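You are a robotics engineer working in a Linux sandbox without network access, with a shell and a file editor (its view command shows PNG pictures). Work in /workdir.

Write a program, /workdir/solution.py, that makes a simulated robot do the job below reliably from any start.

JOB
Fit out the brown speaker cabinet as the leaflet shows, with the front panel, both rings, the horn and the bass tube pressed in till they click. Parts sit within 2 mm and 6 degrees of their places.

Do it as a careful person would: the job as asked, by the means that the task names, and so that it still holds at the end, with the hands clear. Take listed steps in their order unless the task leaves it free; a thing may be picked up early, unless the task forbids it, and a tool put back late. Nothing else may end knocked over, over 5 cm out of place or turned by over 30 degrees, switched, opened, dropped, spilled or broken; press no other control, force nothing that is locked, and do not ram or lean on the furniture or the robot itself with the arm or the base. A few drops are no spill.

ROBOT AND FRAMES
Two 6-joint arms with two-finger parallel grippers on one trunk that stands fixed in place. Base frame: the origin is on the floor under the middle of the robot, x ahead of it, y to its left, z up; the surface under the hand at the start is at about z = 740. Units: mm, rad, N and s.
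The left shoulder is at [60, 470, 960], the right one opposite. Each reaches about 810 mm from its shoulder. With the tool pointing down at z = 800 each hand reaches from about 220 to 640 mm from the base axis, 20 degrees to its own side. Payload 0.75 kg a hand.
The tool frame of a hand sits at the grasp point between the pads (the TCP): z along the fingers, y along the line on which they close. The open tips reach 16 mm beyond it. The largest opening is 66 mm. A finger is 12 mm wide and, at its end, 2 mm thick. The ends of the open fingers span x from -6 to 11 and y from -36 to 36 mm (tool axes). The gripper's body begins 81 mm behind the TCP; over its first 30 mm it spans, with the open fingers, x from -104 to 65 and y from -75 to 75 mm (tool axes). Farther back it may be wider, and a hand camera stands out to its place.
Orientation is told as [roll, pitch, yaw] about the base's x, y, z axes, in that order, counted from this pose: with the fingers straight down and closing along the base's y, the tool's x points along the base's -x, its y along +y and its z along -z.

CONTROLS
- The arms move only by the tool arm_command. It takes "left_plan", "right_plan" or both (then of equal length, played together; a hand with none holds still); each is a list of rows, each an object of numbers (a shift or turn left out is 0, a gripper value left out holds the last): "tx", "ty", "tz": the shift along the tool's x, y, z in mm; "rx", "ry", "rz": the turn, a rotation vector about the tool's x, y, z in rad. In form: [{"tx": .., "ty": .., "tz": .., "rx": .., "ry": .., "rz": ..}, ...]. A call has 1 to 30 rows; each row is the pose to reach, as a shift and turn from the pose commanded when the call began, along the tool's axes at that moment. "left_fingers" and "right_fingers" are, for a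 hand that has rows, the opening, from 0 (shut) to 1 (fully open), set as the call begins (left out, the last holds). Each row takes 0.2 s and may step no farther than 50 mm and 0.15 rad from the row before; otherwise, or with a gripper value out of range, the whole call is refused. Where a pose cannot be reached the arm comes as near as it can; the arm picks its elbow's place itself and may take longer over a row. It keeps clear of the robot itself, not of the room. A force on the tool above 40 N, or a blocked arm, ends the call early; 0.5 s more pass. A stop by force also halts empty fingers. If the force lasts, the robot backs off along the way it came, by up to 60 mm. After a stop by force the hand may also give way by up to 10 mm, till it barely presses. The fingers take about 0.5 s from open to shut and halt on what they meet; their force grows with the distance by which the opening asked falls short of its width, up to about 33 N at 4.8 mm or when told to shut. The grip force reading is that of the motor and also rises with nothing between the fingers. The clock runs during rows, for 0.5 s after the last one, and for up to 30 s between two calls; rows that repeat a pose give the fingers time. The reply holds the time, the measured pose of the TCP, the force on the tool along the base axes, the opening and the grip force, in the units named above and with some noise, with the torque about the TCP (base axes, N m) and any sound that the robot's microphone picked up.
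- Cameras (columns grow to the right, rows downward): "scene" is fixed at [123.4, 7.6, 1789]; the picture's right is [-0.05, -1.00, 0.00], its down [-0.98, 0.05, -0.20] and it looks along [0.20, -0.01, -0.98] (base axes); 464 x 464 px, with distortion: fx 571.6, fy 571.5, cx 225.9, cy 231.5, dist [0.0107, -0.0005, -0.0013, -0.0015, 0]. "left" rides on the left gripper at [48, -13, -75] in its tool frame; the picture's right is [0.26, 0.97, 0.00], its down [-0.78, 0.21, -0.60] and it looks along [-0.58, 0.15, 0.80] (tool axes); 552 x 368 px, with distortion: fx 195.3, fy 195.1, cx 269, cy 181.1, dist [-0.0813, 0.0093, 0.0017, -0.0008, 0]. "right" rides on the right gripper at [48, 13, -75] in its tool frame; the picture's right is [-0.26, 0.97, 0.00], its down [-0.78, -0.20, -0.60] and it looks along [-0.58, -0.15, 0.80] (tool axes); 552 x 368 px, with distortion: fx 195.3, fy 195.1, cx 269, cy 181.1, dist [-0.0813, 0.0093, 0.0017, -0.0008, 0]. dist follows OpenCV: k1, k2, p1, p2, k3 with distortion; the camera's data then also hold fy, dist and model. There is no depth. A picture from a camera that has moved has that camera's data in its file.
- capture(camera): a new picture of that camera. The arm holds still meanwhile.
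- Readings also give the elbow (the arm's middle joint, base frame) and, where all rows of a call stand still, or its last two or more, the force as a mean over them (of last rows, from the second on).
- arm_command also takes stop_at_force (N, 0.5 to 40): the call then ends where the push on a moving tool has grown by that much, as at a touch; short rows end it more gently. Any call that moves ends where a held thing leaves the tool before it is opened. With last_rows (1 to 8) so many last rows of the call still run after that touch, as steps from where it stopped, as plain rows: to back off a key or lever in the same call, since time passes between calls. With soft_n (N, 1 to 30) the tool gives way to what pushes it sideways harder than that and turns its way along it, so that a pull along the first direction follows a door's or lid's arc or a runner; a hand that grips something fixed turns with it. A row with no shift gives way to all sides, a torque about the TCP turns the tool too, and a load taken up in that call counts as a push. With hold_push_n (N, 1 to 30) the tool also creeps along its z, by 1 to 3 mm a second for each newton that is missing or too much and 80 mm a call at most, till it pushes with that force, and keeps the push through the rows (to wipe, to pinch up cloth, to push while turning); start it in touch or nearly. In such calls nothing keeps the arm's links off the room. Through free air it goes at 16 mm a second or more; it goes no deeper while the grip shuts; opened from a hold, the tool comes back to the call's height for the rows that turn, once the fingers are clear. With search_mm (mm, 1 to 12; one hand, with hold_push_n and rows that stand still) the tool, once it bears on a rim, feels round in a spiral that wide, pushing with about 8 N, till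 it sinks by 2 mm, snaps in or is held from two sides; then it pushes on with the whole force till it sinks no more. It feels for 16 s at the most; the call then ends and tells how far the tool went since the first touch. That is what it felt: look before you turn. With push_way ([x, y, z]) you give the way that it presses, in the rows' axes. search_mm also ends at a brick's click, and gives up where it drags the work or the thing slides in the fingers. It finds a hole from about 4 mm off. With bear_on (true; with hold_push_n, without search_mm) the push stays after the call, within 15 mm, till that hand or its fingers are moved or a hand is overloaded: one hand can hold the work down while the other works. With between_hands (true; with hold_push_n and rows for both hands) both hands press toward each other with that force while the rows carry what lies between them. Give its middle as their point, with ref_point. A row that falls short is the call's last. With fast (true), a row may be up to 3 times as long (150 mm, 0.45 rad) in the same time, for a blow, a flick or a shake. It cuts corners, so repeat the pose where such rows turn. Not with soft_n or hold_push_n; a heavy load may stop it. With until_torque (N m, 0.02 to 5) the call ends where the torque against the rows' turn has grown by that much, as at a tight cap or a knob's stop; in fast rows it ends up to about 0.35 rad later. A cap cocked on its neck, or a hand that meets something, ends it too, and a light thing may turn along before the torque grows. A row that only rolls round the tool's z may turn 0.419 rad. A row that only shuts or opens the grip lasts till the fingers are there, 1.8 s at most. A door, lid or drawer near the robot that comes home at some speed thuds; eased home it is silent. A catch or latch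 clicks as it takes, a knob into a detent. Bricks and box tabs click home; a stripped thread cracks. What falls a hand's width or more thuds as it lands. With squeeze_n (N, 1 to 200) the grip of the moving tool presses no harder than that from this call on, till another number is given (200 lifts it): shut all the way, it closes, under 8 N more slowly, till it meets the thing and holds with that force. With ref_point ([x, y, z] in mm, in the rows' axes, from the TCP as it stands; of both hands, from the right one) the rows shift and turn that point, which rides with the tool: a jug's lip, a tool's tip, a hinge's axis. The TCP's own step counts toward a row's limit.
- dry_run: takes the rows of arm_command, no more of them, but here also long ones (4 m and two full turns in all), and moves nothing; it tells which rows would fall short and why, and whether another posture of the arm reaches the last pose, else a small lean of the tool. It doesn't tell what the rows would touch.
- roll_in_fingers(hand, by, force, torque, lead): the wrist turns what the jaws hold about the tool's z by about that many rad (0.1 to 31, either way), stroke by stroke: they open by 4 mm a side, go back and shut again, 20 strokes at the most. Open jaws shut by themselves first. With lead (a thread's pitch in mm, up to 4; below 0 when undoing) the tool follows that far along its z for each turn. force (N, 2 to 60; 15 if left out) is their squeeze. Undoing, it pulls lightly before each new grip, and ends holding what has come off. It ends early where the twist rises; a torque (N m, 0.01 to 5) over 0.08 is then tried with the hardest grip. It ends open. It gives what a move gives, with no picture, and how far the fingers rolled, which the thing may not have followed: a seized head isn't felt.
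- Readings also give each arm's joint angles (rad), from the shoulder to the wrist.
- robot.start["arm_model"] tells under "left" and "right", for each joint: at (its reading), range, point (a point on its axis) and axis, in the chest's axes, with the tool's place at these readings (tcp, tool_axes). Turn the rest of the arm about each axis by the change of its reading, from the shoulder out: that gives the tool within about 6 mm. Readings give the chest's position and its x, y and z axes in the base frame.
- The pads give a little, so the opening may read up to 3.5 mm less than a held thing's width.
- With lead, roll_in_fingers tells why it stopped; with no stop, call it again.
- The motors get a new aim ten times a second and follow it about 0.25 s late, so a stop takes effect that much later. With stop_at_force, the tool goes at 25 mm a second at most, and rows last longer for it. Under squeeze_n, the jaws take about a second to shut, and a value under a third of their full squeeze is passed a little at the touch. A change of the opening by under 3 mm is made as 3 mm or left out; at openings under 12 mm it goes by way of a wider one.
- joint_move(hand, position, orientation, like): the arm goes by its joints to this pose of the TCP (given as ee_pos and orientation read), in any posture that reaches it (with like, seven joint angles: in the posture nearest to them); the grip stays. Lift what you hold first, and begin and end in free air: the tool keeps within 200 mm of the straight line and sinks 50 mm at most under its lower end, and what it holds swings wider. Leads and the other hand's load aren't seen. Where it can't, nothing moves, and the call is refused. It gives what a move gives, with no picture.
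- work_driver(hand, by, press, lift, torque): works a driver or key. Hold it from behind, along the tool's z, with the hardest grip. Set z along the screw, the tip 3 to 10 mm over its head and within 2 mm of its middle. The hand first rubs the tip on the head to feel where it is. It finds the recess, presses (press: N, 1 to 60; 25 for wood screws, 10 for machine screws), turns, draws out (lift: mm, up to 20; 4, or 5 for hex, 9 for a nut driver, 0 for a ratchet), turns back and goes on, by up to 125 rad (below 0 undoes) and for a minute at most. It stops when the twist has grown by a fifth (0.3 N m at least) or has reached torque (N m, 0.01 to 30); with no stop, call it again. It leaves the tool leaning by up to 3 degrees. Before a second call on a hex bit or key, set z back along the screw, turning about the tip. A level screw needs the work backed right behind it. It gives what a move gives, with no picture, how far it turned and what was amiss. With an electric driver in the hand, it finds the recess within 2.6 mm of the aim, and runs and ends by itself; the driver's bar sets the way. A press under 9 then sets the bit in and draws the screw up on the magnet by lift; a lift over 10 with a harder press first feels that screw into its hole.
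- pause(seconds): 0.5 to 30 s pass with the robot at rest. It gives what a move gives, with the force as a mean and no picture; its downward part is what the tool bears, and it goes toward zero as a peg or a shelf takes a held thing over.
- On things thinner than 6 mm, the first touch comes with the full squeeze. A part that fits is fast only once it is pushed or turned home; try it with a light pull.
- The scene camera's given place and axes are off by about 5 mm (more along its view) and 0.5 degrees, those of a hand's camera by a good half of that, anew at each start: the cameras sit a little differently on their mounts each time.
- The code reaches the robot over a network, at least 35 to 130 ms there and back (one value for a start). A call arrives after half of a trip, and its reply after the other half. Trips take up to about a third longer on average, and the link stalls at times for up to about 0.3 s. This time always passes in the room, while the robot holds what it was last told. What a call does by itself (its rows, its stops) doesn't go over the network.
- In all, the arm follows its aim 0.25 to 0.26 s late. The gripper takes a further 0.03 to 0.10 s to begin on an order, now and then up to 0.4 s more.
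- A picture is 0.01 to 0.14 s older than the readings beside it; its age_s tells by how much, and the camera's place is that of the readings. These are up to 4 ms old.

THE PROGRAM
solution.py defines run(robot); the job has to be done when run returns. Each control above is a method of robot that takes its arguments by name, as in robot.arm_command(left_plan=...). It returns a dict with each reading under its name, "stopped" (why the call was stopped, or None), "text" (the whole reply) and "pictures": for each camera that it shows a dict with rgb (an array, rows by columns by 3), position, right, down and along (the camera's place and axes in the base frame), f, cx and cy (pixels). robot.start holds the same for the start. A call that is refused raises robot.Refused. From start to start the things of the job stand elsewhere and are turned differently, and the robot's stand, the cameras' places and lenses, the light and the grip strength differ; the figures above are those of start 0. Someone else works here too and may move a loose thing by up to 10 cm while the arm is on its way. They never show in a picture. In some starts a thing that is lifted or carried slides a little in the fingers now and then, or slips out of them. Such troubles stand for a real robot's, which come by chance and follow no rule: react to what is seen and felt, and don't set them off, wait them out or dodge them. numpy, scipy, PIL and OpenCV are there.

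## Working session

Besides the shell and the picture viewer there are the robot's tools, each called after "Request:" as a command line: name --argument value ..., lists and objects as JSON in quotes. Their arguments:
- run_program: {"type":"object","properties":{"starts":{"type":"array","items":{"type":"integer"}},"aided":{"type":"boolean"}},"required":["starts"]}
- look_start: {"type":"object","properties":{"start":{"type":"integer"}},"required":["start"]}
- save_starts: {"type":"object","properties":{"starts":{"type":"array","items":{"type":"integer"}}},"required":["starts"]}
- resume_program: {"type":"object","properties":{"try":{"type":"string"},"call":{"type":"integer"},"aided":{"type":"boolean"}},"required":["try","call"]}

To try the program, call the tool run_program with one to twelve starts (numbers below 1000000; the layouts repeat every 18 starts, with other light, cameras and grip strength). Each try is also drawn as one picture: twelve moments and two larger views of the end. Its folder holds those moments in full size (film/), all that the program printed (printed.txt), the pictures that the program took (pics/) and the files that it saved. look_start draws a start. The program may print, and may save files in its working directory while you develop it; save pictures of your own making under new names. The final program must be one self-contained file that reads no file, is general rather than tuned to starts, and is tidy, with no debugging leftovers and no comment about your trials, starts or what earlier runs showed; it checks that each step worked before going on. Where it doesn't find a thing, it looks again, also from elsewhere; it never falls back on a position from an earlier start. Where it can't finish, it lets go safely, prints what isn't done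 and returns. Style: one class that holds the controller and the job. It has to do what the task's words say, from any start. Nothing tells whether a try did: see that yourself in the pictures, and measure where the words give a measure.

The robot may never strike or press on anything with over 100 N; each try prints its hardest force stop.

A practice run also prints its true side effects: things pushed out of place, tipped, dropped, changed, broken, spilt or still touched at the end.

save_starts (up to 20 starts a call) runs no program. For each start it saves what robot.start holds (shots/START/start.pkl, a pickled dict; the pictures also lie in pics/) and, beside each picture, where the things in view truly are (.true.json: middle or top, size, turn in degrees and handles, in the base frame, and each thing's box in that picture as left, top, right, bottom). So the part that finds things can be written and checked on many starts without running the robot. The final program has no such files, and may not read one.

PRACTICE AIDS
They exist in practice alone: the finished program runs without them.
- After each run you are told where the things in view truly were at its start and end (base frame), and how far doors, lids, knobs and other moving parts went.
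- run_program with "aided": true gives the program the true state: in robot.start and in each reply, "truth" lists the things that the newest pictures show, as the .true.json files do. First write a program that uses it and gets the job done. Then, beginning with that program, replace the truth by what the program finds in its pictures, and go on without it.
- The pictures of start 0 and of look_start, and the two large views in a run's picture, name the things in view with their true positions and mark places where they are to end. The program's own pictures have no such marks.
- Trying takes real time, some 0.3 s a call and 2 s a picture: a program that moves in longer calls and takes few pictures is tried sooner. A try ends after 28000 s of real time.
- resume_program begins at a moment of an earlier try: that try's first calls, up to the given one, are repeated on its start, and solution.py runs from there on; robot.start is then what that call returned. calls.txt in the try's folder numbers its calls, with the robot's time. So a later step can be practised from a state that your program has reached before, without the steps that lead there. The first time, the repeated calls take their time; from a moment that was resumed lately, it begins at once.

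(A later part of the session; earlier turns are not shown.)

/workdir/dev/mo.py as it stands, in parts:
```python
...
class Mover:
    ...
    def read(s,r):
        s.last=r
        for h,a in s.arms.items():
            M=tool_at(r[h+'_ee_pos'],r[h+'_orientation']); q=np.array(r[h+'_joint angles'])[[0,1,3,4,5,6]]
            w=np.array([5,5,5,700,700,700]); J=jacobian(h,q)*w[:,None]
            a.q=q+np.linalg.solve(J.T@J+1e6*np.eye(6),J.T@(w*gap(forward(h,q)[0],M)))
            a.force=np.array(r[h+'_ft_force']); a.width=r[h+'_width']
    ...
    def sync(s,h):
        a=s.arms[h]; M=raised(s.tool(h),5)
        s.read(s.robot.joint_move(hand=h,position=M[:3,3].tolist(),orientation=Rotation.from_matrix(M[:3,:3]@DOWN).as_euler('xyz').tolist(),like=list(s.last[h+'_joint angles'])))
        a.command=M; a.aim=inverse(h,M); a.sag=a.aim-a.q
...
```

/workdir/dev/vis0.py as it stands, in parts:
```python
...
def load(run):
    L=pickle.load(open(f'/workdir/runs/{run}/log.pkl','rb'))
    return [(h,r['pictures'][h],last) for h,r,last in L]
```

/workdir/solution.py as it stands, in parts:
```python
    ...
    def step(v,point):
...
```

View /workdir/tmp/a.png

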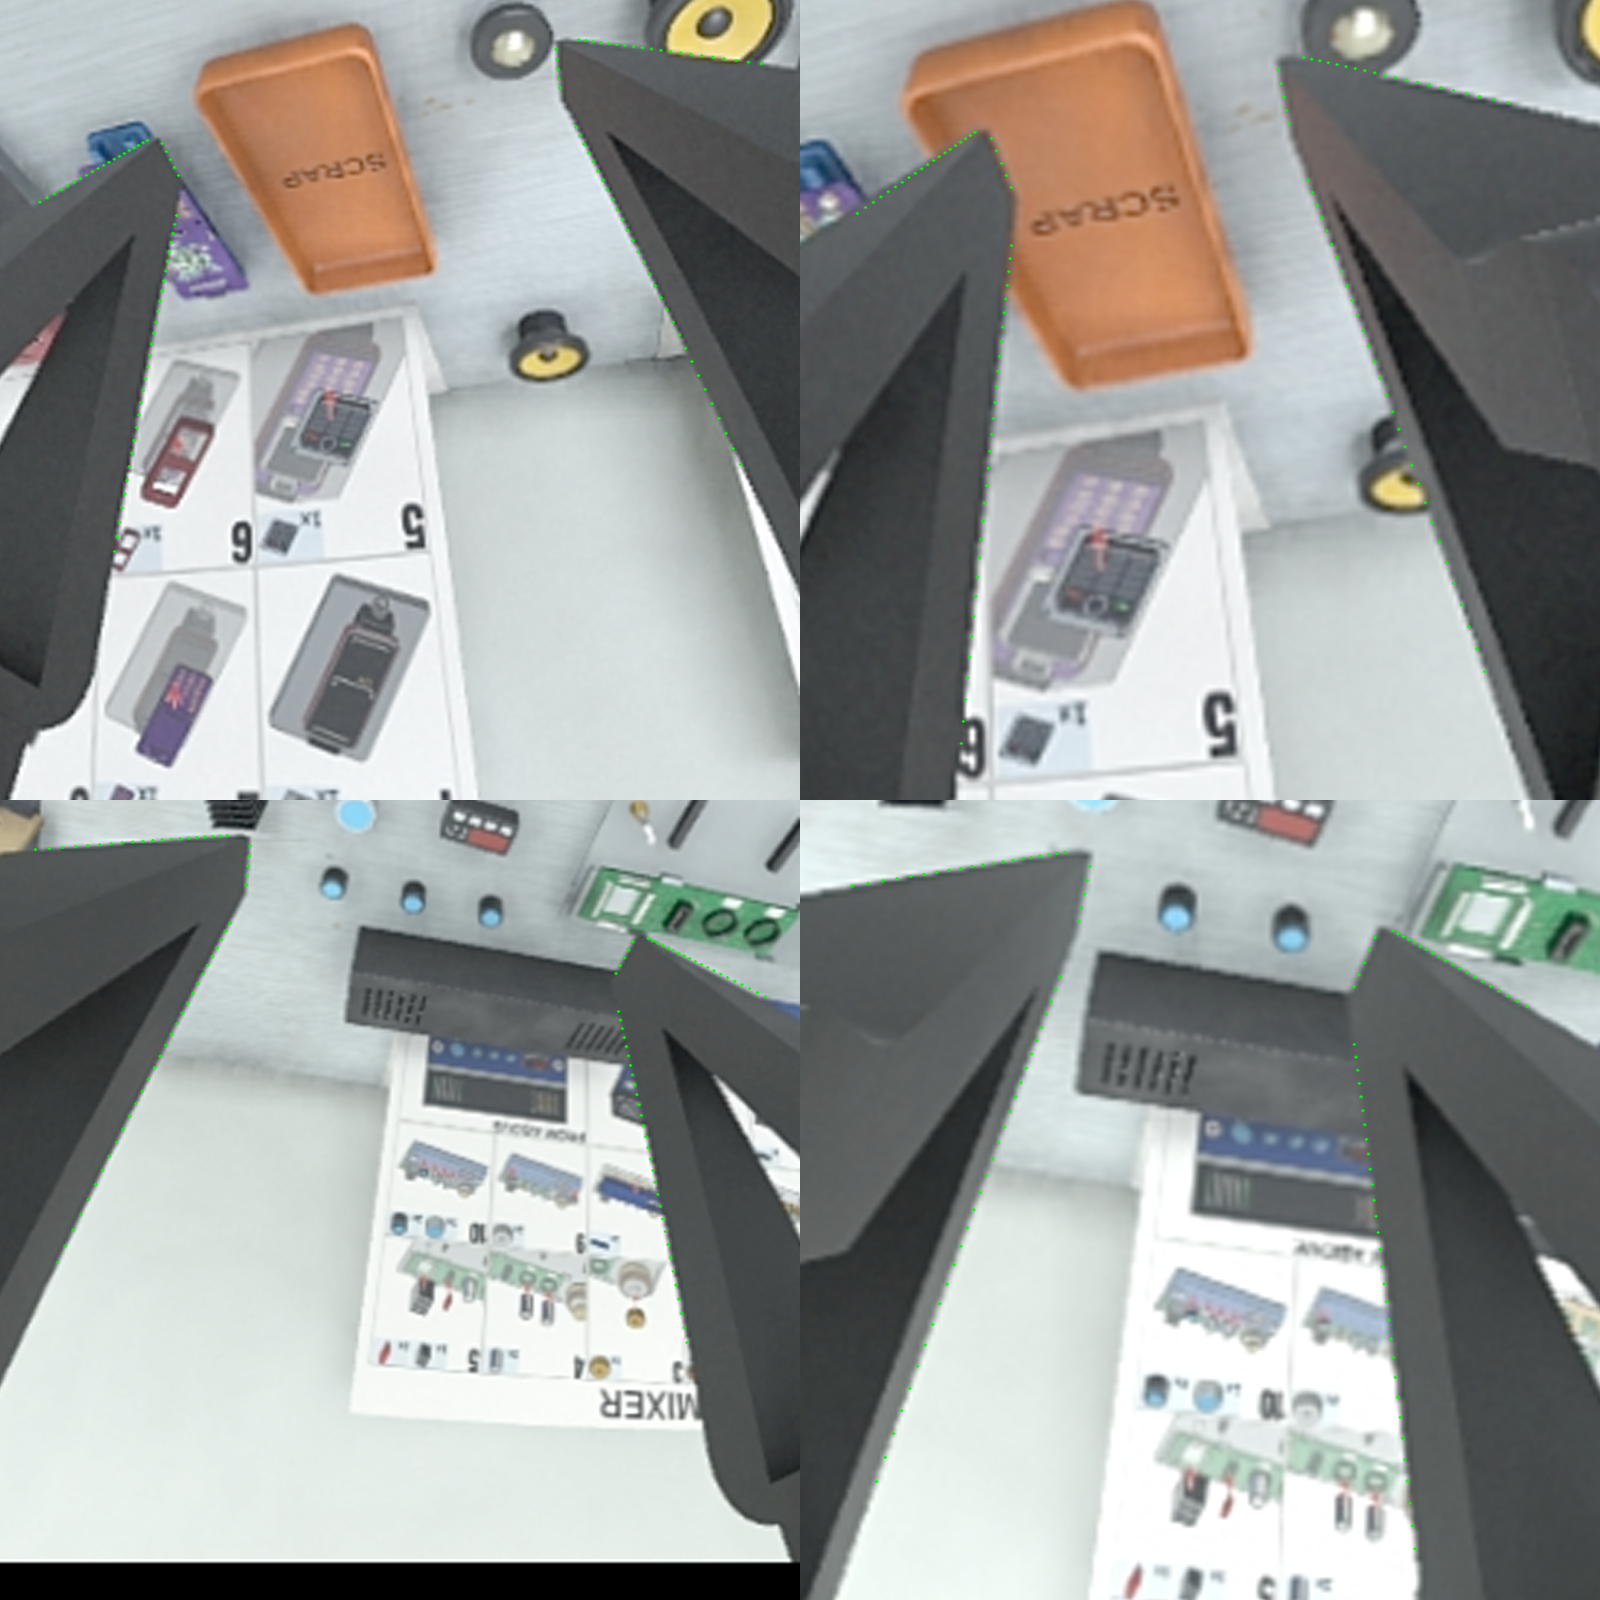

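```bash
mkdir -p /workdir/src; cd /workdir; cat > src/10_geometry.py <<'E'
"""Fit out the slim speaker cabinet as its leaflet shows.

Every thing is known by its shape.  The cameras find it by laying that shape's
edges and colours over the picture, and the cabinet and the fingertips serve as
the marks against which the arms are calibrated.  A part goes to its place in
one carry where an arm can do that, else by way of a free spot on the table.
Lengths are in mm and angles in rad; a pose is a 4 x 4 matrix.
"""
from itertools import product
from types import SimpleNamespace as Record

import cv2
import numpy as np
from numpy.linalg import inv, norm
from scipy.optimize import least_squares
from scipy.spatial import ConvexHull
from scipy.spatial.transform import Rotation

# ---------------------------------------------------------------- poses

X, Y, Z = np.eye(3)
DEGREE = np.pi / 180
TABLE = 740.0


def unit(vector):
    return vector / norm(vector, axis=-1, keepdims=True)


def turn(vector):
    return Rotation.from_rotvec(vector).as_matrix()


def turn_vector(axes):
    return Rotation.from_matrix(axes).as_rotvec()


def turn_y(angle):
    cos, sin = np.cos(angle), np.sin(angle)
    return np.array([[cos, 0, sin], [0, 1, 0], [-sin, 0, cos]])


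def turn_z(angle):
    cos, sin = np.cos(angle), np.sin(angle)
    return np.array([[cos, -sin, 0], [sin, cos, 0], [0, 0, 1]])


def frame(place=(0, 0, 0), axes=np.eye(3)):
    pose = np.eye(4)
    pose[:3, :3], pose[:3, 3] = axes, place
    return pose


def carry(pose, points):
    return points @ pose[:3, :3].T + pose[:3, 3]


def shifted(pose, shift):
    return frame(pose[:3, 3] + shift, pose[:3, :3])


def nudged(pose, step):
    """The pose after a step: a shift, and a turn about its own origin."""
    return frame(pose[:3, 3] + step[:3], turn(step[3:]) @ pose[:3, :3])


def step_between(first, second):
    return np.r_[second[:3, 3] - first[:3, 3], turn_vector(second[:3, :3] @ first[:3, :3].T)]


def heading(pose):
    return np.arctan2(pose[1, 0], pose[0, 0])


def spread(shifts, degrees, axes=np.eye(3)):
    """How far a pose may be off: six steps of one standard deviation, as columns."""
    return np.kron(np.eye(2), axes) * np.r_[shifts, np.multiply(degrees, DEGREE)]


# ---------------------------------------------------------------- the arms

HANDS = ("left", "right")
SHOULDER = {"left": np.array([60.0, 470, 960]), "right": np.array([60.0, -470, 960])}
MIRROR = {"left": np.array([-1, 1, 1, -1, 1, -1]), "right": np.ones(6)}
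LINK, ELBOW_OFFSET, WRIST_TO_TCP = 300.0, 59.55, 199.75
JOINT_LOW = np.array([-2.9, -1.7, 0.58, -2.6, 0.25, -2.95])
JOINT_HIGH = np.array([2.9, 1.18, 2.9, 2.6, 2.1, 2.95])
JOINT_PLAY = np.array([5, 11, 8, 2, 2, 4]) * 1e-3
JOINT_STIFFNESS = np.array([280, 275, 250, 80, 90, 50]) * 1e3
STRAIGHT_DOWN = np.diag([-1.0, 1, -1])
FULL_OPENING = 66.0


def chain(hand, joints):
    """The tool's pose at these joint angles, with a point and the axis of each joint."""
    swing, lift, bend, roll, pitch, spin = joints * MIRROR[hand]
    shoulder, swung = SHOULDER[hand], turn_z(swing)
    elbow = shoulder + swung @ turn_y(lift) @ [ELBOW_OFFSET, 0, LINK]
    forearm = swung @ turn_y(lift + bend)
    wrist = elbow + LINK * forearm[:, 2]
    rolled = forearm @ turn_z(roll)
    tool = rolled @ turn_y(pitch) @ turn_z(spin)
    points = np.array([shoulder, shoulder, elbow, wrist, wrist, wrist])
    axes = np.array([Z, swung[:, 1], swung[:, 1], forearm[:, 2], rolled[:, 1], tool[:, 2]])
    return frame(wrist + WRIST_TO_TCP * tool[:, 2], tool), points, axes * MIRROR[hand][:, None]


def forward(hand, joints):
    return chain(hand, joints)[0]


def jacobian(hand, joints, point=(0, 0, 0)):
    """How a point that rides with the tool shifts and turns with each joint."""
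    tool, points, axes = chain(hand, joints)
    return np.r_[np.cross(axes, carry(tool, np.array(point)) - points).T, axes.T]


def inverse(hand, tool):
    """The joint angles, elbow up, that bring the tool to a pose."""
    wrist = tool[:3, 3] - WRIST_TO_TCP * tool[:3, 2] - SHOULDER[hand]
    upper, crook = np.hypot(LINK, ELBOW_OFFSET), np.arctan2(ELBOW_OFFSET, LINK)
    bend = np.arccos(np.clip((wrist @ wrist - upper**2 - LINK**2) / (2 * upper * LINK), -1, 1))
    swing = np.arctan2(wrist[1], wrist[0])
    lift = np.arctan2(norm(wrist[:2]), wrist[2])
    lift -= np.arctan2(LINK * np.sin(bend), upper + LINK * np.cos(bend))
    rest = (turn_z(swing) @ turn_y(lift + bend)).T @ tool[:3, :3]
    roll, spin = np.arctan2(rest[1, 2], rest[0, 2]), np.arctan2(rest[2, 1], -rest[2, 0])
    pitch = np.arccos(np.clip(rest[2, 2], -1, 1))
    return np.array([swing, lift - crook, bend + crook, roll, pitch, spin]) * MIRROR[hand]


def nominal_mount(hand):
    """The hand camera's pose in the tool frame, before calibration."""
    side = 1 if hand == "right" else -1
    axes = [[-0.256 * side, -0.776, -0.577], [0.967, -0.205 * side, -0.153 * side], [0, -0.597, 0.802]]
    return frame([48, 13 * side, -75], Rotation.from_matrix(axes).as_matrix())


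# ---------------------------------------------------------------- shapes


def block(x, y, z):
    return np.array(list(product(x, y, z)), float)


def round_points(radius, z, middle=(0, 0), count=24):
    angles = np.arange(count) * 2 * np.pi / count
    return np.c_[radius * np.cos(angles), radius * np.sin(angles), np.full(count, z)] + [*middle, 0]


def drum(radius, z, middle=(0, 0)):
    return np.vstack([round_points(radius, height, middle) for height in z])


def collar(inner, outer, z):
    """A hollow drum, as a list of convex pieces."""
    rims = [round_points(radius, height, count=16) for radius in (inner * 1.02, outer) for height in z]
    return [np.vstack([rim[[k - 1, k]] for rim in rims]) for k in range(16)]


def line(start, end, pitch=2.0):
    """An edge: rows of a point and the edge's direction there."""
    start, end = np.array(start, float), np.array(end, float)
    count = int(np.clip(norm(end - start) / pitch, 3, 50))
    points = start + (np.arange(count)[:, None] + 1) / (count + 1) * (end - start)
    return np.c_[points, np.tile(unit(end - start), (count, 1))]


def rectangle(x, y, z):
    return [line((x[0], v, z), (x[1], v, z)) for v in y] + [line((u, y[0], z), (u, y[1], z)) for u in x]


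def uprights(x, y, z):
    return [line((u, v, z[0]), (u, v, z[1])) for u, v in product(x, y)]


def circle(radius, z, middle=(0, 0)):
    points = round_points(radius, z, middle, int(np.clip(3 * radius, 24, 64)))
    return np.c_[points, unit(np.cross(Z, points - [*middle, 0]))]


def rod(radius, z, middle=(0, 0)):
    """A round wall, whose outline depends on where it is seen from."""
    return np.array([*middle, z[0]], float), np.array([*middle, z[1]], float), radius


def shape(solids, edges=(), rods=(), paint=None):
    """A thing's convex pieces, the edges that show on it, and spots of known colour."""
    faces = [np.unique(ConvexHull(solid).equations.round(4), axis=0) for solid in solids]
    corners = np.vstack(solids)
    return Record(planes=np.vstack(faces), starts=np.cumsum([0] + [len(f) for f in faces[:-1]]),
                  corners=corners[ConvexHull(corners).vertices], edges=list(edges), rods=rods,
                  low=corners.min(0), high=corners.max(0), paint=paint or {})


def distance(form, points):
    """How far each point lies outside a shape, at the least."""
    heights = points @ form.planes[:, :3].T + form.planes[:, 3]
    return np.maximum.reduceat(heights, form.starts, axis=1).min(1)


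def hidden(form, eye, points, margin):
    """Which points have the shape, grown by the margin, between them and the eye."""
    slope = (points - eye) @ form.planes[:, :3].T + 1e-9
    crossing = (margin - form.planes[:, :3] @ eye - form.planes[:, 3]) / slope
    enter = np.maximum.reduceat(np.where(slope < 0, np.maximum(crossing, 0), 0), form.starts, axis=1)
    leave = np.minimum.reduceat(np.where(slope > 0, np.minimum(crossing, 1), 1), form.starts, axis=1)
    return (enter < leave).any(1)


def outline(form, eye):
    """The shape's edge points for this eye, and the number of the edge that each is on."""
    edges = list(form.edges)
    for start, end, radius in form.rods:
        across = np.cross(unit(end - start), eye - start)
        cos = min(radius / (norm(across) + 1e-9), 1)
        across = unit(across + 1e-9)
        for sin in (np.sqrt(1 - cos**2), -np.sqrt(1 - cos**2)):
            offset = radius * (cos * np.cross(across, unit(end - start)) + sin * across)
            edges.append(line(start + offset, end + offset, 1.2))
    return np.vstack(edges), np.repeat(np.arange(len(edges)), [len(edge) for edge in edges])


E
cat > src/30_vision.py <<'E'
# ---------------------------------------------------------------- seeing

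WAYS = 8


def make_view(picture, camera, blockers=()):
    """A picture, taken from the camera's pose, with its edges sorted by direction."""
    image = cv2.GaussianBlur(picture["rgb"].astype(np.float32), (0, 0), 0.6)
    pale = image[(np.ptp(image, axis=2) < 0.25 * image.max(2)) & (image.min(2) > 70)]
    white = np.median(pale, axis=0) if len(pale) > 500 else np.full(3, 150.0)
    image = (image * (150 / white)).astype(np.float32)
    slopes = np.stack([cv2.Sobel(np.sqrt(image + 10), cv2.CV_32F, 1 - k, k) for k in (0, 1)])
    strongest = (slopes**2).sum(0).argmax(2)[None, :, :, None]
    across, down = np.take_along_axis(slopes, strongest, axis=3)[..., 0] * 100
    edges = cv2.Canny(across.astype(np.int16), down.astype(np.int16), 110, 190, L2gradient=True) > 0
    ways = np.arctan2(down, across) % np.pi * WAYS / np.pi
    near = [edges & (np.abs((ways - k + WAYS / 2) % WAYS - WAYS / 2) < 0.9) for k in range(WAYS)]
    gaps = np.stack([cv2.distanceTransform((~mask).astype(np.uint8), cv2.DIST_L2, 3) for mask in near])
    red, green, blue = np.moveaxis(np.log((image + 12) / 162), 2, 0)
    return Record(image=image, gaps=np.minimum(gaps, 99), tones=np.dstack([green, red - green, blue - green]),
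                  lens=[picture[key] for key in ("f", "fy", "cx", "cy")], distortion=picture["dist"],
                  camera=camera, blockers=list(blockers))


def project(view, points):
    """Where points fall in the picture, and which of them are inside it."""
    local = (points - view.camera[:3, 3]) @ view.camera[:3, :3]
    depth = np.maximum(local[..., 2], 1)
    x, y = local[..., 0] / depth, local[..., 1] / depth
    k1, k2, p1, p2, k3 = view.distortion
    fx, fy, cx, cy = view.lens
    square = np.minimum(x * x + y * y, 6)
    radial = 1 + square * (k1 + square * (k2 + square * k3))
    column = fx * (x * radial + 2 * p1 * x * y + p2 * (square + 2 * x * x)) + cx
    row = fy * (y * radial + 2 * p2 * x * y + p1 * (square + 2 * y * y)) + cy
    height, width = view.image.shape[:2]
    inside = (depth > 15) & (column > 3) & (column < width - 4) & (row > 3) & (row < height - 4)
    return np.stack([column, row], -1), inside


def project_edges(view, points, directions):
    """As project, and with each edge's unit normal in the picture."""
    pixels, inside = project(view, points)
    along = project(view, points + 0.2 * directions)[0] - pixels
    return pixels, inside, unit(along[..., ::-1] * [-1, 1] + 1e-9)


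def in_sight(view, form, pose, points, others):
    """Which of a shape's points the camera sees, past the shape itself and past other things."""
    eye, places = view.camera[:3, 3], carry(pose, points)
    seen = project(view, places)[1] & ~hidden(form, carry(inv(pose), eye), points, -0.35)
    for other, other_pose in [*view.blockers, *others]:
        into = inv(other_pose)
        seen[seen] = ~hidden(other, carry(into, eye), carry(into, places[seen]), 1.2)
    return seen


def features(view, form, pose, others):
    """The edge points and the coloured spots of a shape that are in sight and tell something."""
    edges, numbers = outline(form, carry(inv(pose), view.camera[:3, 3]))
    seen = in_sight(view, form, pose, edges[:, :3], others)
    edges, numbers = edges[seen], numbers[seen]
    pixels, _, normals = project_edges(view, carry(pose, edges[:, :3]), edges[:, 3:] @ pose[:3, :3].T)
    apart = pixels[:, None] - pixels
    crowded = (norm(apart, axis=2) < 5) & (np.abs((apart * normals).sum(2)) < 1.8)
    crowded &= (numbers[:, None] > numbers) & (np.abs(normals @ normals.T) > 0.8)
    paint = {colour: spots[in_sight(view, form, pose, spots, others)] for colour, spots in form.paint.items()}
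    return edges[~crowded.any(1)], {colour: spots for colour, spots in paint.items() if len(spots)}


def likeness(tones, colour):
    middle, width = COLOURS[colour]
    return 1 / (1 + (((tones - middle) / width) ** 2).sum(-1) ** 2 / 25)


def lookup(pixels, inside):
    return tuple(np.where(inside, pixels[..., k] + 0.5, 0).astype(int) for k in (1, 0))


def colour_match(view, paint, axes, places):
    """For each of many poses, how well the picture has the paint's colours: 0 to 1."""
    shares, weights = [np.ones(len(places))], [1e-6]
    for colour, spots in paint.items():
        pixels, inside = project(view, spots @ axes.transpose(0, 2, 1) + places[:, None])
        shares.append((likeness(view.tones[lookup(pixels, inside)], colour) * inside).mean(1))
        weights.append(np.sqrt(len(spots)))
    return np.average(shares, axis=0, weights=weights)


def edge_match(view, edges, axes, places, slack):
    """For each of many poses, the share of the edges that the picture has within the slack."""
    axes = axes.transpose(0, 2, 1)
    pixels, inside, normals = project_edges(view, edges[:, :3] @ axes + places[:, None], edges[:, 3:] @ axes)
    ways = np.round(np.arctan2(normals[..., 1], normals[..., 0]) * WAYS / np.pi).astype(int) % WAYS
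    return (inside / (1 + (view.gaps[(ways, *lookup(pixels, inside))] / slack) ** 2)).mean(1)


def edge_offsets(view, pixels, normals, reach):
    """How far along each normal the picture's edge lies, and whether there is one."""
    offsets = np.arange(-reach - 1, reach + 1.01, 0.5)
    profile = 0
    for aside in (-1, 0, 1):
        where = pixels + aside * normals[:, ::-1] * [-1, 1]
        where = (where[:, None] + offsets[:, None] * normals[:, None]).astype(np.float32)
        profile += cv2.remap(view.image, where, None, cv2.INTER_CUBIC, borderMode=cv2.BORDER_REPLICATE) / 3
    slope = norm(profile[:, 2:] - profile[:, :-2], axis=2)
    before, here, after, offsets = slope[:, :-2], slope[:, 1:-1], slope[:, 2:], offsets[2:-2]
    peaks = np.where((here >= before) & (here > after), here, 0)
    best = np.arange(len(pixels)), (np.sqrt(peaks) * np.exp(-0.5 * (offsets / reach) ** 2)).argmax(1)
    bulge = np.minimum((before - 2 * here + after)[best], -1e-6)
    return offsets[best[1]] + np.clip(0.25 * (before - after)[best] / bulge, -0.5, 0.5), peaks[best] > 5


def fit(view, form, guess, doubt, others=(), start=None):
    """Pull a shape's edges onto the picture's.  Gives None where too little of it is in sight."""
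    free = np.zeros(doubt.shape[1]) if start is None else start
    pose = nudged(guess, doubt @ free)
    edges, paint = features(view, form, pose, others)
    if len(edges) < 12:
        return None
    for reach in (2.5, 2, 1.5, 1.5):
        points = carry(pose, edges[:, :3])
        pixels, _, normals = project_edges(view, points, edges[:, 3:] @ pose[:3, :3].T)
        offsets, found = edge_offsets(view, pixels, normals, reach)
        pull = np.stack([((project(view, points + 0.05 * axis)[0] - pixels) * normals).sum(1) / 0.05
                         for axis in (X, Y, Z)], 1)
        slopes = np.c_[pull, np.cross(points - pose[:3, 3], pull)] @ doubt
        change = np.zeros(len(free))
        for _ in range(5):
            misses = offsets - slopes @ change
            weighted = slopes.T * (found / (1 + (misses / (0.4 * reach)) ** 2) ** 2 / 0.6**2)
            certainty = weighted @ slopes + np.eye(len(free))
            change = np.linalg.solve(certainty, weighted @ offsets - free)
        free = free + change
        pose = nudged(guess, doubt @ free)
    on_edge = np.mean(found / (1 + (misses / 0.7) ** 4))
    colour = colour_match(view, paint, pose[None, :3, :3], pose[None, :3, 3])[0]
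    return Record(pose=pose, quality=on_edge * (0.3 + 0.7 * colour), count=len(edges), surprise=norm(free),
                  covariance=doubt @ inv(certainty) @ doubt.T, on_edge=on_edge, colour=colour)


def thinned(rows, count):
    return rows[:: -(-len(rows) // count)]


def find(view, form, guess, doubt, others=()):
    """Search around a guess for a shape, coarse to fine, and fit the best few candidates."""
    edges, paint = features(view, form, guess, others)
    if len(edges) < 12:
        return None
    edges, paint = thinned(edges, 120), {colour: thinned(spots, 16) for colour, spots in paint.items()}
    pixels = project(view, carry(guess, edges[:, :3]))[0]
    moved = [project(view, carry(nudged(guess, step), edges[:, :3]))[0] - pixels for step in doubt.T]
    size = np.sqrt((np.array(moved) ** 2).sum((0, 2)).mean())
    chance = np.random.default_rng(0)
    best = np.zeros((1, doubt.shape[1]))
    for scale, count in ((1.3, 2000), (0.3, 900), (0.1, 600)):
        if size * scale < 0.7:
            break
        tried = np.vstack([best, best[np.arange(count) % len(best)] + scale * chance.normal(size=(count, len(best.T)))])
        steps = tried @ doubt.T
        axes, places = turn(steps[:, 3:]) @ guess[:3, :3], guess[:3, 3] + steps[:, :3]
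        score = edge_match(view, edges, axes, places, 0.8 + 0.15 * size * scale)
        score *= (0.3 + 0.7 * colour_match(view, paint, axes, places)) / (1 + 0.004 * (tried**2).sum(1))
        best = tried[np.argsort(-score)[:30]]
    starts = []
    for start in [*best, 0 * best[0]]:
        if all(norm(np.tensordot(start - other, moved, 1), axis=1).mean() > 1.5 for other in starts):
            starts.append(start)
    fits = [fit(view, form, guess, doubt, others, start) for start in starts[:4] + starts[4:][-1:]]
    return max(filter(None, fits), key=lambda found: found.quality - 0.003 * found.surprise**2, default=None)


E
cat > src/20_things.py <<'E'
# ---------------------------------------------------------------- the things

# Brightness, redness and blueness against the table, and how much each varies.
COLOURS = {
    "brown": ((-0.8, 0.45, -0.25), (0.45, 0.2, 0.17)),
    "wood": ((-0.5, 0.27, -0.4), (0.5, 0.1, 0.15)),
    "black": ((-1.3, 0, 0), (0.4, 0.1, 0.1)),
}

RIM = 61.4
SLOTS = (-66.0, 35.0)


def spots(x, y, z, count=(6, 3)):
    return block(np.linspace(*x, count[0]), np.linspace(*y, count[1]), [z])


def cabinet_shape():
    solids = [block((-116, 116), (-38, 38), (0, 7.5)), block((-42.6, 12.9), (-22.6, 22.6), (0, 9.4))]
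    edges = rectangle((-116, 116), (-38, 38), RIM) + rectangle((-116, 116), (-38, 38), 0)
    edges += uprights((-116, 116), (-38, 38), (0, RIM)) + rectangle((-110, 110), (-32, 32), RIM)
    edges += rectangle((-108, 108), (-30, 30), RIM - 2) + rectangle((64.7, 78.9), (-20, 20), 7.75)
    edges += rectangle((-103, 103), (-30, 30), 7.5) + rectangle((-42.6, 12.9), (-22.6, 22.6), 9.4)
    wall = ((6, 0), (6, RIM), (0, RIM), (-2, RIM - 2), (-2, 0))
    for side in (1, -1):
        solids.append(np.array([(u, side * (32 + out), z) for u in (-116, 116) for out, z in wall]))
        solids.append(np.array([(side * (110 + out), v, z) for v in (-38, 38) for out, z in wall]))
        solids.append(block((103 * side, 116 * side), (-31, 31), (0, 55)))
        edges.append(line((103 * side, -30, 55), (103 * side, 30, 55)))
        for slot, end in product(SLOTS, (1, -1)):
            rib = (slot + 3.4 * end, slot + 7.5 * end)
            solids.append(block(rib, (23.9 * side, 31 * side), (0, 51.5)))
            edges += [line((u, 23.9 * side, 10), (u, 23.9 * side, 48), 4) for u in rib]
    paint = {"brown": spots((-110, 110), (-35, 35), RIM, (12, 2)), "wood": spots((-95, 55), (-14, 14), 9.4)}
    return shape(solids, edges, paint=paint)


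def finger_shape(opening, hand="right"):
    """Both fingers in the tool frame, with the edges that stand out in the hand's own camera."""
    sections = ((16, -2, 8.3, 0, 2.5), (-18, -14.5, 18.5, 0, 17), (-45, -24, 27, 2, 27),
                (-54, -25, 37, 2, 28), (-72, -26, 37, 2, 28))
    solids, edges = [], []
    for side in (1, -1):
        rims = [block((far, near), (inner, outer), [z]) for z, far, near, inner, outer in sections]
        marks = [line((-2.06, 0.05, 16), (-24.03, 6.12, -45)), line((-1.6, 0.05, 16.15), (7.9, 0.05, 16.15), 1.2)]
        if (side > 0) == (hand == "right"):
            marks.append(line((8.22, 1.15, 16), (14.48, 17.13, -18), 1.5))
        else:
            marks.append(line((8.34, 0.05, 16), (18.12, 3.43, -18), 1.5))
        solids += [(np.vstack(rims[k:k + 2]) + Y * opening / 2) * [1, side, 1] for k in range(4)]
        edges += [(mark + np.r_[Y * opening / 2, 0, 0, 0]) * np.tile([1, side, 1], 2) for mark in marks]
    return shape(solids, edges)


def hand_points(opening):
    """Points all over the fingers, and points all over the gripper's body."""
    finger = []
    for z in (*np.arange(16, -20, -2.5), *np.arange(-22, -75, -6)):
        far, near, outer = (np.interp(-z, (-16, 18, 45, 54, 72), sizes) for sizes in
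                            ((-3.5, -15, -24, -25, -26), (9, 19, 27, 37, 37), (2.5, 17, 27, 28, 28)))
        finger.append(block(np.linspace(far, near, 5), (opening / 2, opening / 2 + outer), [z]))
    parts = (((-35, 30), (-80, 80), (-81, -130)), ((30, 66), (-30, 30), (-74, -115)),
             ((-110, -35), (-30, 30), (-92, -150)), ((-42, 42), (-42, 42), (-130, -240)))
    body = [block(*(np.linspace(*span, int(np.ptp(span) / 13) + 2) for span in part)) for part in parts]
    return np.vstack(finger + [points * [1, -1, 1] for points in finger]), np.vstack(body)


CABINET = cabinet_shape()

E
cat > dev/build.sh <<'E'
#!/bin/sh
cd /workdir; cat src/[0-9]*.py > dev/job.py
E
chmod +x dev/build.sh; dev/build.sh
cat > dev/dbg.py <<'E'
import pickle,json,glob,time
from job import *
np.set_printoptions(precision=2,suppress=True,linewidth=200)
def campose(c): return frame(c['position'],Rotation.from_matrix(np.c_[c['right'],c['down'],c['along']]).as_matrix())
def toolof(r,h): return frame(r[h+'_ee_pos'],Rotation.from_euler('xyz',r[h+'_orientation']).as_matrix()@STRAIGHT_DOWN)
def overlay(view,items,size=560,pad=14,whole=False):
    """items: (form,pose,others)"""
    D=[]
    for form,pose,others in items:
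        e,p=features(view,form,pose,others); D.append(project(view,carry(pose,e[:,:3]))[0])
    A=np.vstack(D)
    if whole or not len(A): lo=np.zeros(2); hi=np.array(view.image.shape[1::-1])
    else: lo=A.min(0)-pad;hi=A.max(0)+pad
    sc=size/max(hi-lo); M=np.array([[sc,0,-lo[0]*sc],[0,sc,-lo[1]*sc]])
    im=cv2.warpAffine((255*np.clip(view.image[:,:,::-1]/235.,0,1)**.7).astype(np.uint8),M,(size,size),flags=cv2.INTER_CUBIC)
    for d,col in zip(D,[(0,255,0),(255,0,255),(255,255,0),(0,0,255),(0,160,255)]*9):
        for u in d: cv2.circle(im,tuple(np.round((u-lo)*sc*16).astype(int)),12,col,-1,cv2.LINE_AA,4)
    return im
def label(im,t): cv2.putText(im,t,(4,14),0,.45,(0,0,0),3); cv2.putText(im,t,(4,14),0,.45,(0,255,255),1); return im
def sheet(ims,cols,f='/workdir/tmp/a.png'):
    ims=list(ims)
    while len(ims)%cols: ims.append(np.zeros_like(ims[0]))
    cv2.imwrite(f,np.vstack([np.hstack(ims[i:i+cols]) for i in range(0,len(ims),cols)]))
def truth(s):
    T={}
    for c in('scene','left','right'):
        for t in json.load(open(f'/workdir/shots/{s}/pics/000_{c}.true.json'))['things']: T[(t['name'],tuple(t['centre']))]=t
    return list(T.values())
def start(s): return pickle.load(open(f'/workdir/shots/{s}/start.pkl','rb'))
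E
cat > tmp/t1.py <<'E'
import sys; sys.path.insert(0,'/workdir/dev')
from dbg import *
ims=[]
for s in range(18):
    S=start(s); c=[t for t in truth(s) if 'speaker cab' in t['name']][0]; P=frame([*c['centre'][:2],740],turn_z((c['yaw']+90)*DEGREE))
    for h in HANDS:
        t=time.time(); pic=S['pictures'][h]; v=make_view(pic,campose(pic)); tool=v.camera@inv(nominal_mount(h)); F=finger_shape(66,h); t1=time.time()
        f=find(v,F,tool,spread([3.5]*3,[.3]*3)); t2=time.time()
        v.blockers=[(F,f.pose)]
        g=find(v,CABINET,P,spread([14,14,8],[2,2,2.5]))
        print(s,h,step_between(np.eye(4),inv(tool)@f.pose)*[1,1,1,57,57,57],'q%.2f n%d'%(f.quality,f.count),g and (step_between(P,g.pose)*[1,1,1,57,57,57],'e%.2f c%.2f n%d'%(g.on_edge,g.colour,g.count)),'%.2f %.2f %.2f'%(t1-t,t2-t1,time.time()-t2))
        if h=='right' and g: ims.append(label(overlay(v,[(CABINET,g.pose,())],400),f'{s}'))
sheet(ims[:16],4)
E
python3 tmp/t1.py
```

```text
0 left [ 2.7  -2.19 -7.01 -0.05 -0.03  0.13] q0.97 n42 (array([ 9.75, 19.74, -8.17,  3.62, -1.66, -1.18]), 'e0.65 c0.95 n392') 0.11 0.03 0.14
0 right [ 4.   -0.02 -7.08  0.11  0.23 -0.1 ] q0.93 n42 (array([-9.76,  4.06,  6.6 ,  0.88,  3.67,  1.14]), 'e0.66 c0.91 n508') 0.08 0.03 0.25
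1 left [ 3.93  0.73 -2.7  -0.09  0.21  0.11] q0.95 n42 (array([ 1.86,  4.25,  2.36, -0.55,  0.6 ,  3.03]), 'e0.86 c0.95 n365') 0.08 0.02 0.10
1 right [-5.45  0.87  0.38 -0.15 -0.35  0.04] q0.91 n42 (array([ 7.14, 13.56,  5.94,  2.49,  1.72, -4.33]), 'e0.88 c0.91 n461') 0.08 0.02 0.17
2 left [ 5.21 -2.89 -2.91 -0.11  0.22  0.16] q0.96 n42 (array([ 1.19, -5.07,  1.42, -2.53,  4.38,  2.33]), 'e0.45 c0.94 n364') 0.07 0.03 0.15
2 right [ 0.49 -2.17  2.08  0.01  0.12  0.05] q0.97 n42 (array([ 1.31,  3.28, -1.87, -0.06, -3.63,  4.35]), 'e0.84 c0.89 n353') 0.07 0.02 0.12
3 left [ 0.55  0.91 -3.93  0.11 -0.2  -0.16] q0.99 n42 (array([-10.29,  -8.1 ,   6.53,  -2.99,   2.91,   3.29]), 'e0.79 c0.93 n417') 0.07 0.03 0.15
3 right [-4.63 -3.45  2.99 -0.04 -0.22 -0.05] q0.89 n42 (array([-3.05,  8.35,  4.12,  2.41,  0.51,  1.37]), 'e0.88 c0.91 n342') 0.07 0.02 0.13
4 left [-2.15 -0.82  3.75  0.06 -0.13 -0.02] q1.00 n42 (array([25.07, -1.7 , -4.71,  1.11, -3.73,  1.91]), 'e0.85 c0.93 n399') 0.07 0.02 0.15
4 right [-4.14 -1.04  0.55 -0.   -0.17 -0.09] q0.97 n42 (array([3.87, 2.52, 1.26, 0.84, 0.34, 0.21]), 'e0.89 c0.92 n433') 0.07 0.02 0.14
5 left [-1.54 -0.29  2.08  0.02 -0.1   0.01] q1.00 n42 (array([20.68, 13.23,  6.1 , -1.77, -0.57,  5.3 ]), 'e1.00 c1.00 n63') 0.07 0.02 0.06
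5 right [-1.65 -0.22  0.94  0.06 -0.08 -0.15] q0.95 n42 (array([ 2.66, 22.26,  8.16,  3.62, -0.97, -0.39]), 'e0.80 c0.90 n325') 0.07 0.02 0.12
6 left [-4.69  1.83  2.84  0.06 -0.17 -0.02] q0.92 n42 (array([  9.1 ,   9.26, -10.28,   1.6 ,  -0.66,  -1.06]), 'e0.79 c0.94 n351') 0.07 0.02 0.08
6 right [ 2.99 -0.35 -0.34  0.09  0.28 -0.05] q0.90 n42 (array([ -6.46, -20.45, -12.82,  -4.09,  -0.17,   2.26]), 'e0.88 c0.90 n436') 0.07 0.02 0.15
7 left [-0.06 -1.06  0.65 -0.05  0.18  0.01] q0.94 n42 (array([-34.63, -17.24,  -5.93,  -2.06,   3.89,  -2.45]), 'e0.72 c0.94 n316') 0.07 0.02 0.08
7 right [-3.41 -0.52  5.    0.05  0.02 -0.1 ] q0.92 n42 (array([ -1.71, -12.25, -11.05,  -2.08,   1.05,   1.08]), 'e0.87 c0.90 n434') 0.07 0.03 0.16
8 left [ 2.57 -1.55 -4.54  0.01  0.16 -0.1 ] q0.92 n42 (array([-2.54, -0.34,  4.5 , -1.01,  1.31,  2.03]), 'e0.75 c0.93 n321') 0.07 0.02 0.09
8 right [ 0.5   1.14 -2.02 -0.06 -0.07  0.09] q1.00 n42 (array([ 0.93, 11.45,  3.01,  1.7 , -1.13,  2.01]), 'e0.80 c0.87 n596') 0.07 0.02 0.18
9 left [-0.11 -1.06  0.17  0.01 -0.04 -0.01] q0.92 n42 (array([  9.61, -14.93,  14.22,  -3.08,  -0.21,   2.04]), 'e0.84 c0.93 n283') 0.07 0.02 0.10
9 right [ 1.1   0.82  2.14 -0.04  0.09  0.11] q0.97 n42 (array([  7.57, -17.24, -10.48,  -1.66,   0.66,  -4.06]), 'e0.81 c0.87 n411') 0.08 0.02 0.17
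10 left [ 4.11  0.55 -4.03 -0.07  0.24  0.04] q0.98 n42 (array([ 1.95,  5.9 ,  3.92, -0.21,  2.36,  3.4 ]), 'e0.78 c0.93 n257') 0.07 0.03 0.09
10 right [-2.16 -1.08  2.3  -0.05 -0.15  0.02] q0.97 n42 (array([-10.76,  14.72,   2.94,   3.15,   1.96,   1.94]), 'e0.74 c0.87 n492') 0.07 0.02 0.21
11 left [-0.91 -2.43 -2.38  0.07 -0.17 -0.02] q0.95 n42 (array([-11.83, -21.66,   9.21,  -2.37,   0.98,  -1.59]), 'e0.79 c0.94 n389') 0.07 0.03 0.13
11 right [-0.32  3.22 -2.62  0.04 -0.11 -0.14] q0.98 n42 (array([-8.  ,  6.33, -0.28,  0.94,  1.02,  0.61]), 'e0.85 c0.87 n700') 0.07 0.03 0.30
12 left [ 1.67  1.76  0.91 -0.12  0.18  0.17] q0.92 n42 (array([-7.28, -4.4 , -2.12, -0.12, -0.09, -1.96]), 'e0.78 c0.92 n282') 0.07 0.02 0.08
12 right [-5.54 -0.43  5.19 -0.07 -0.21 -0.01] q0.92 n42 (array([ -1.72,  -0.97, -12.88,   0.26,   0.31,   5.21]), 'e0.78 c0.89 n511') 0.07 0.03 0.25
13 left [ 2.83  0.29 -2.69 -0.02  0.16 -0.02] q0.95 n42 (array([-12.24,  21.9 ,  -8.69,  -0.59,   4.39,   5.35]), 'e0.81 c0.94 n295') 0.07 0.02 0.07
13 right [ 6.36 -0.93 -2.95  0.09  0.27 -0.08] q0.87 n42 (array([-10.37, -24.51,  -7.76,  -2.5 ,   0.94,   0.69]), 'e0.89 c0.89 n505') 0.07 0.03 0.20
14 left [-1.95  1.73  1.45 -0.01 -0.14  0.08] q0.97 n42 (array([-29.27, -16.59,  -1.76,  -2.85,   3.88,  -1.4 ]), 'e0.75 c0.93 n477') 0.07 0.02 0.14
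14 right [ 0.39 -0.5   4.93  0.09  0.29 -0.1 ] q0.97 n42 (array([ -8.48, -12.8 , -11.1 ,  -1.67,   2.16,   0.99]), 'e0.83 c0.89 n529') 0.07 0.03 0.21
15 left [ 0.29 -2.3   3.03 -0.04  0.12  0.04] q0.92 n42 (array([22.39, -6.81,  1.02,  0.19, -3.42,  0.59]), 'e0.82 c0.90 n333') 0.07 0.03 0.10
15 right [ 4.08  1.81 -3.87  0.1   0.21 -0.13] q0.95 n42 (array([-9.94,  4.64,  7.18,  1.08,  1.78, -1.98]), 'e0.88 c0.90 n348') 0.07 0.02 0.14
16 left [ 0.81  0.97 -0.98 -0.03 -0.01  0.04] q0.95 n42 (array([-12.58,  10.64, -11.64,   1.9 ,   0.61,  -2.57]), 'e0.83 c0.94 n421') 0.08 0.03 0.14
16 right [ 1.69  2.1   3.29  0.08  0.22 -0.1 ] q1.00 n42 (array([-17.78,   3.61,  -7.76,   1.87,   3.52,  -2.53]), 'e0.89 c0.91 n608') 0.07 0.02 0.31
17 left [-0.87  2.49  0.27  0.01 -0.1  -0.  ] q0.99 n42 (array([16.35, -8.77,  6.6 , -1.92, -0.7 ,  3.62]), 'e0.82 c0.93 n312') 0.07 0.02 0.13
17 right [ 2.39 -2.92  4.69  0.02  0.26  0.07] q0.98 n42 (array([-11.9 ,   7.82,   6.65,   2.15,   1.89,  -1.27]), 'e0.82 c0.88 n381') 0.07 0.03 0.14
```

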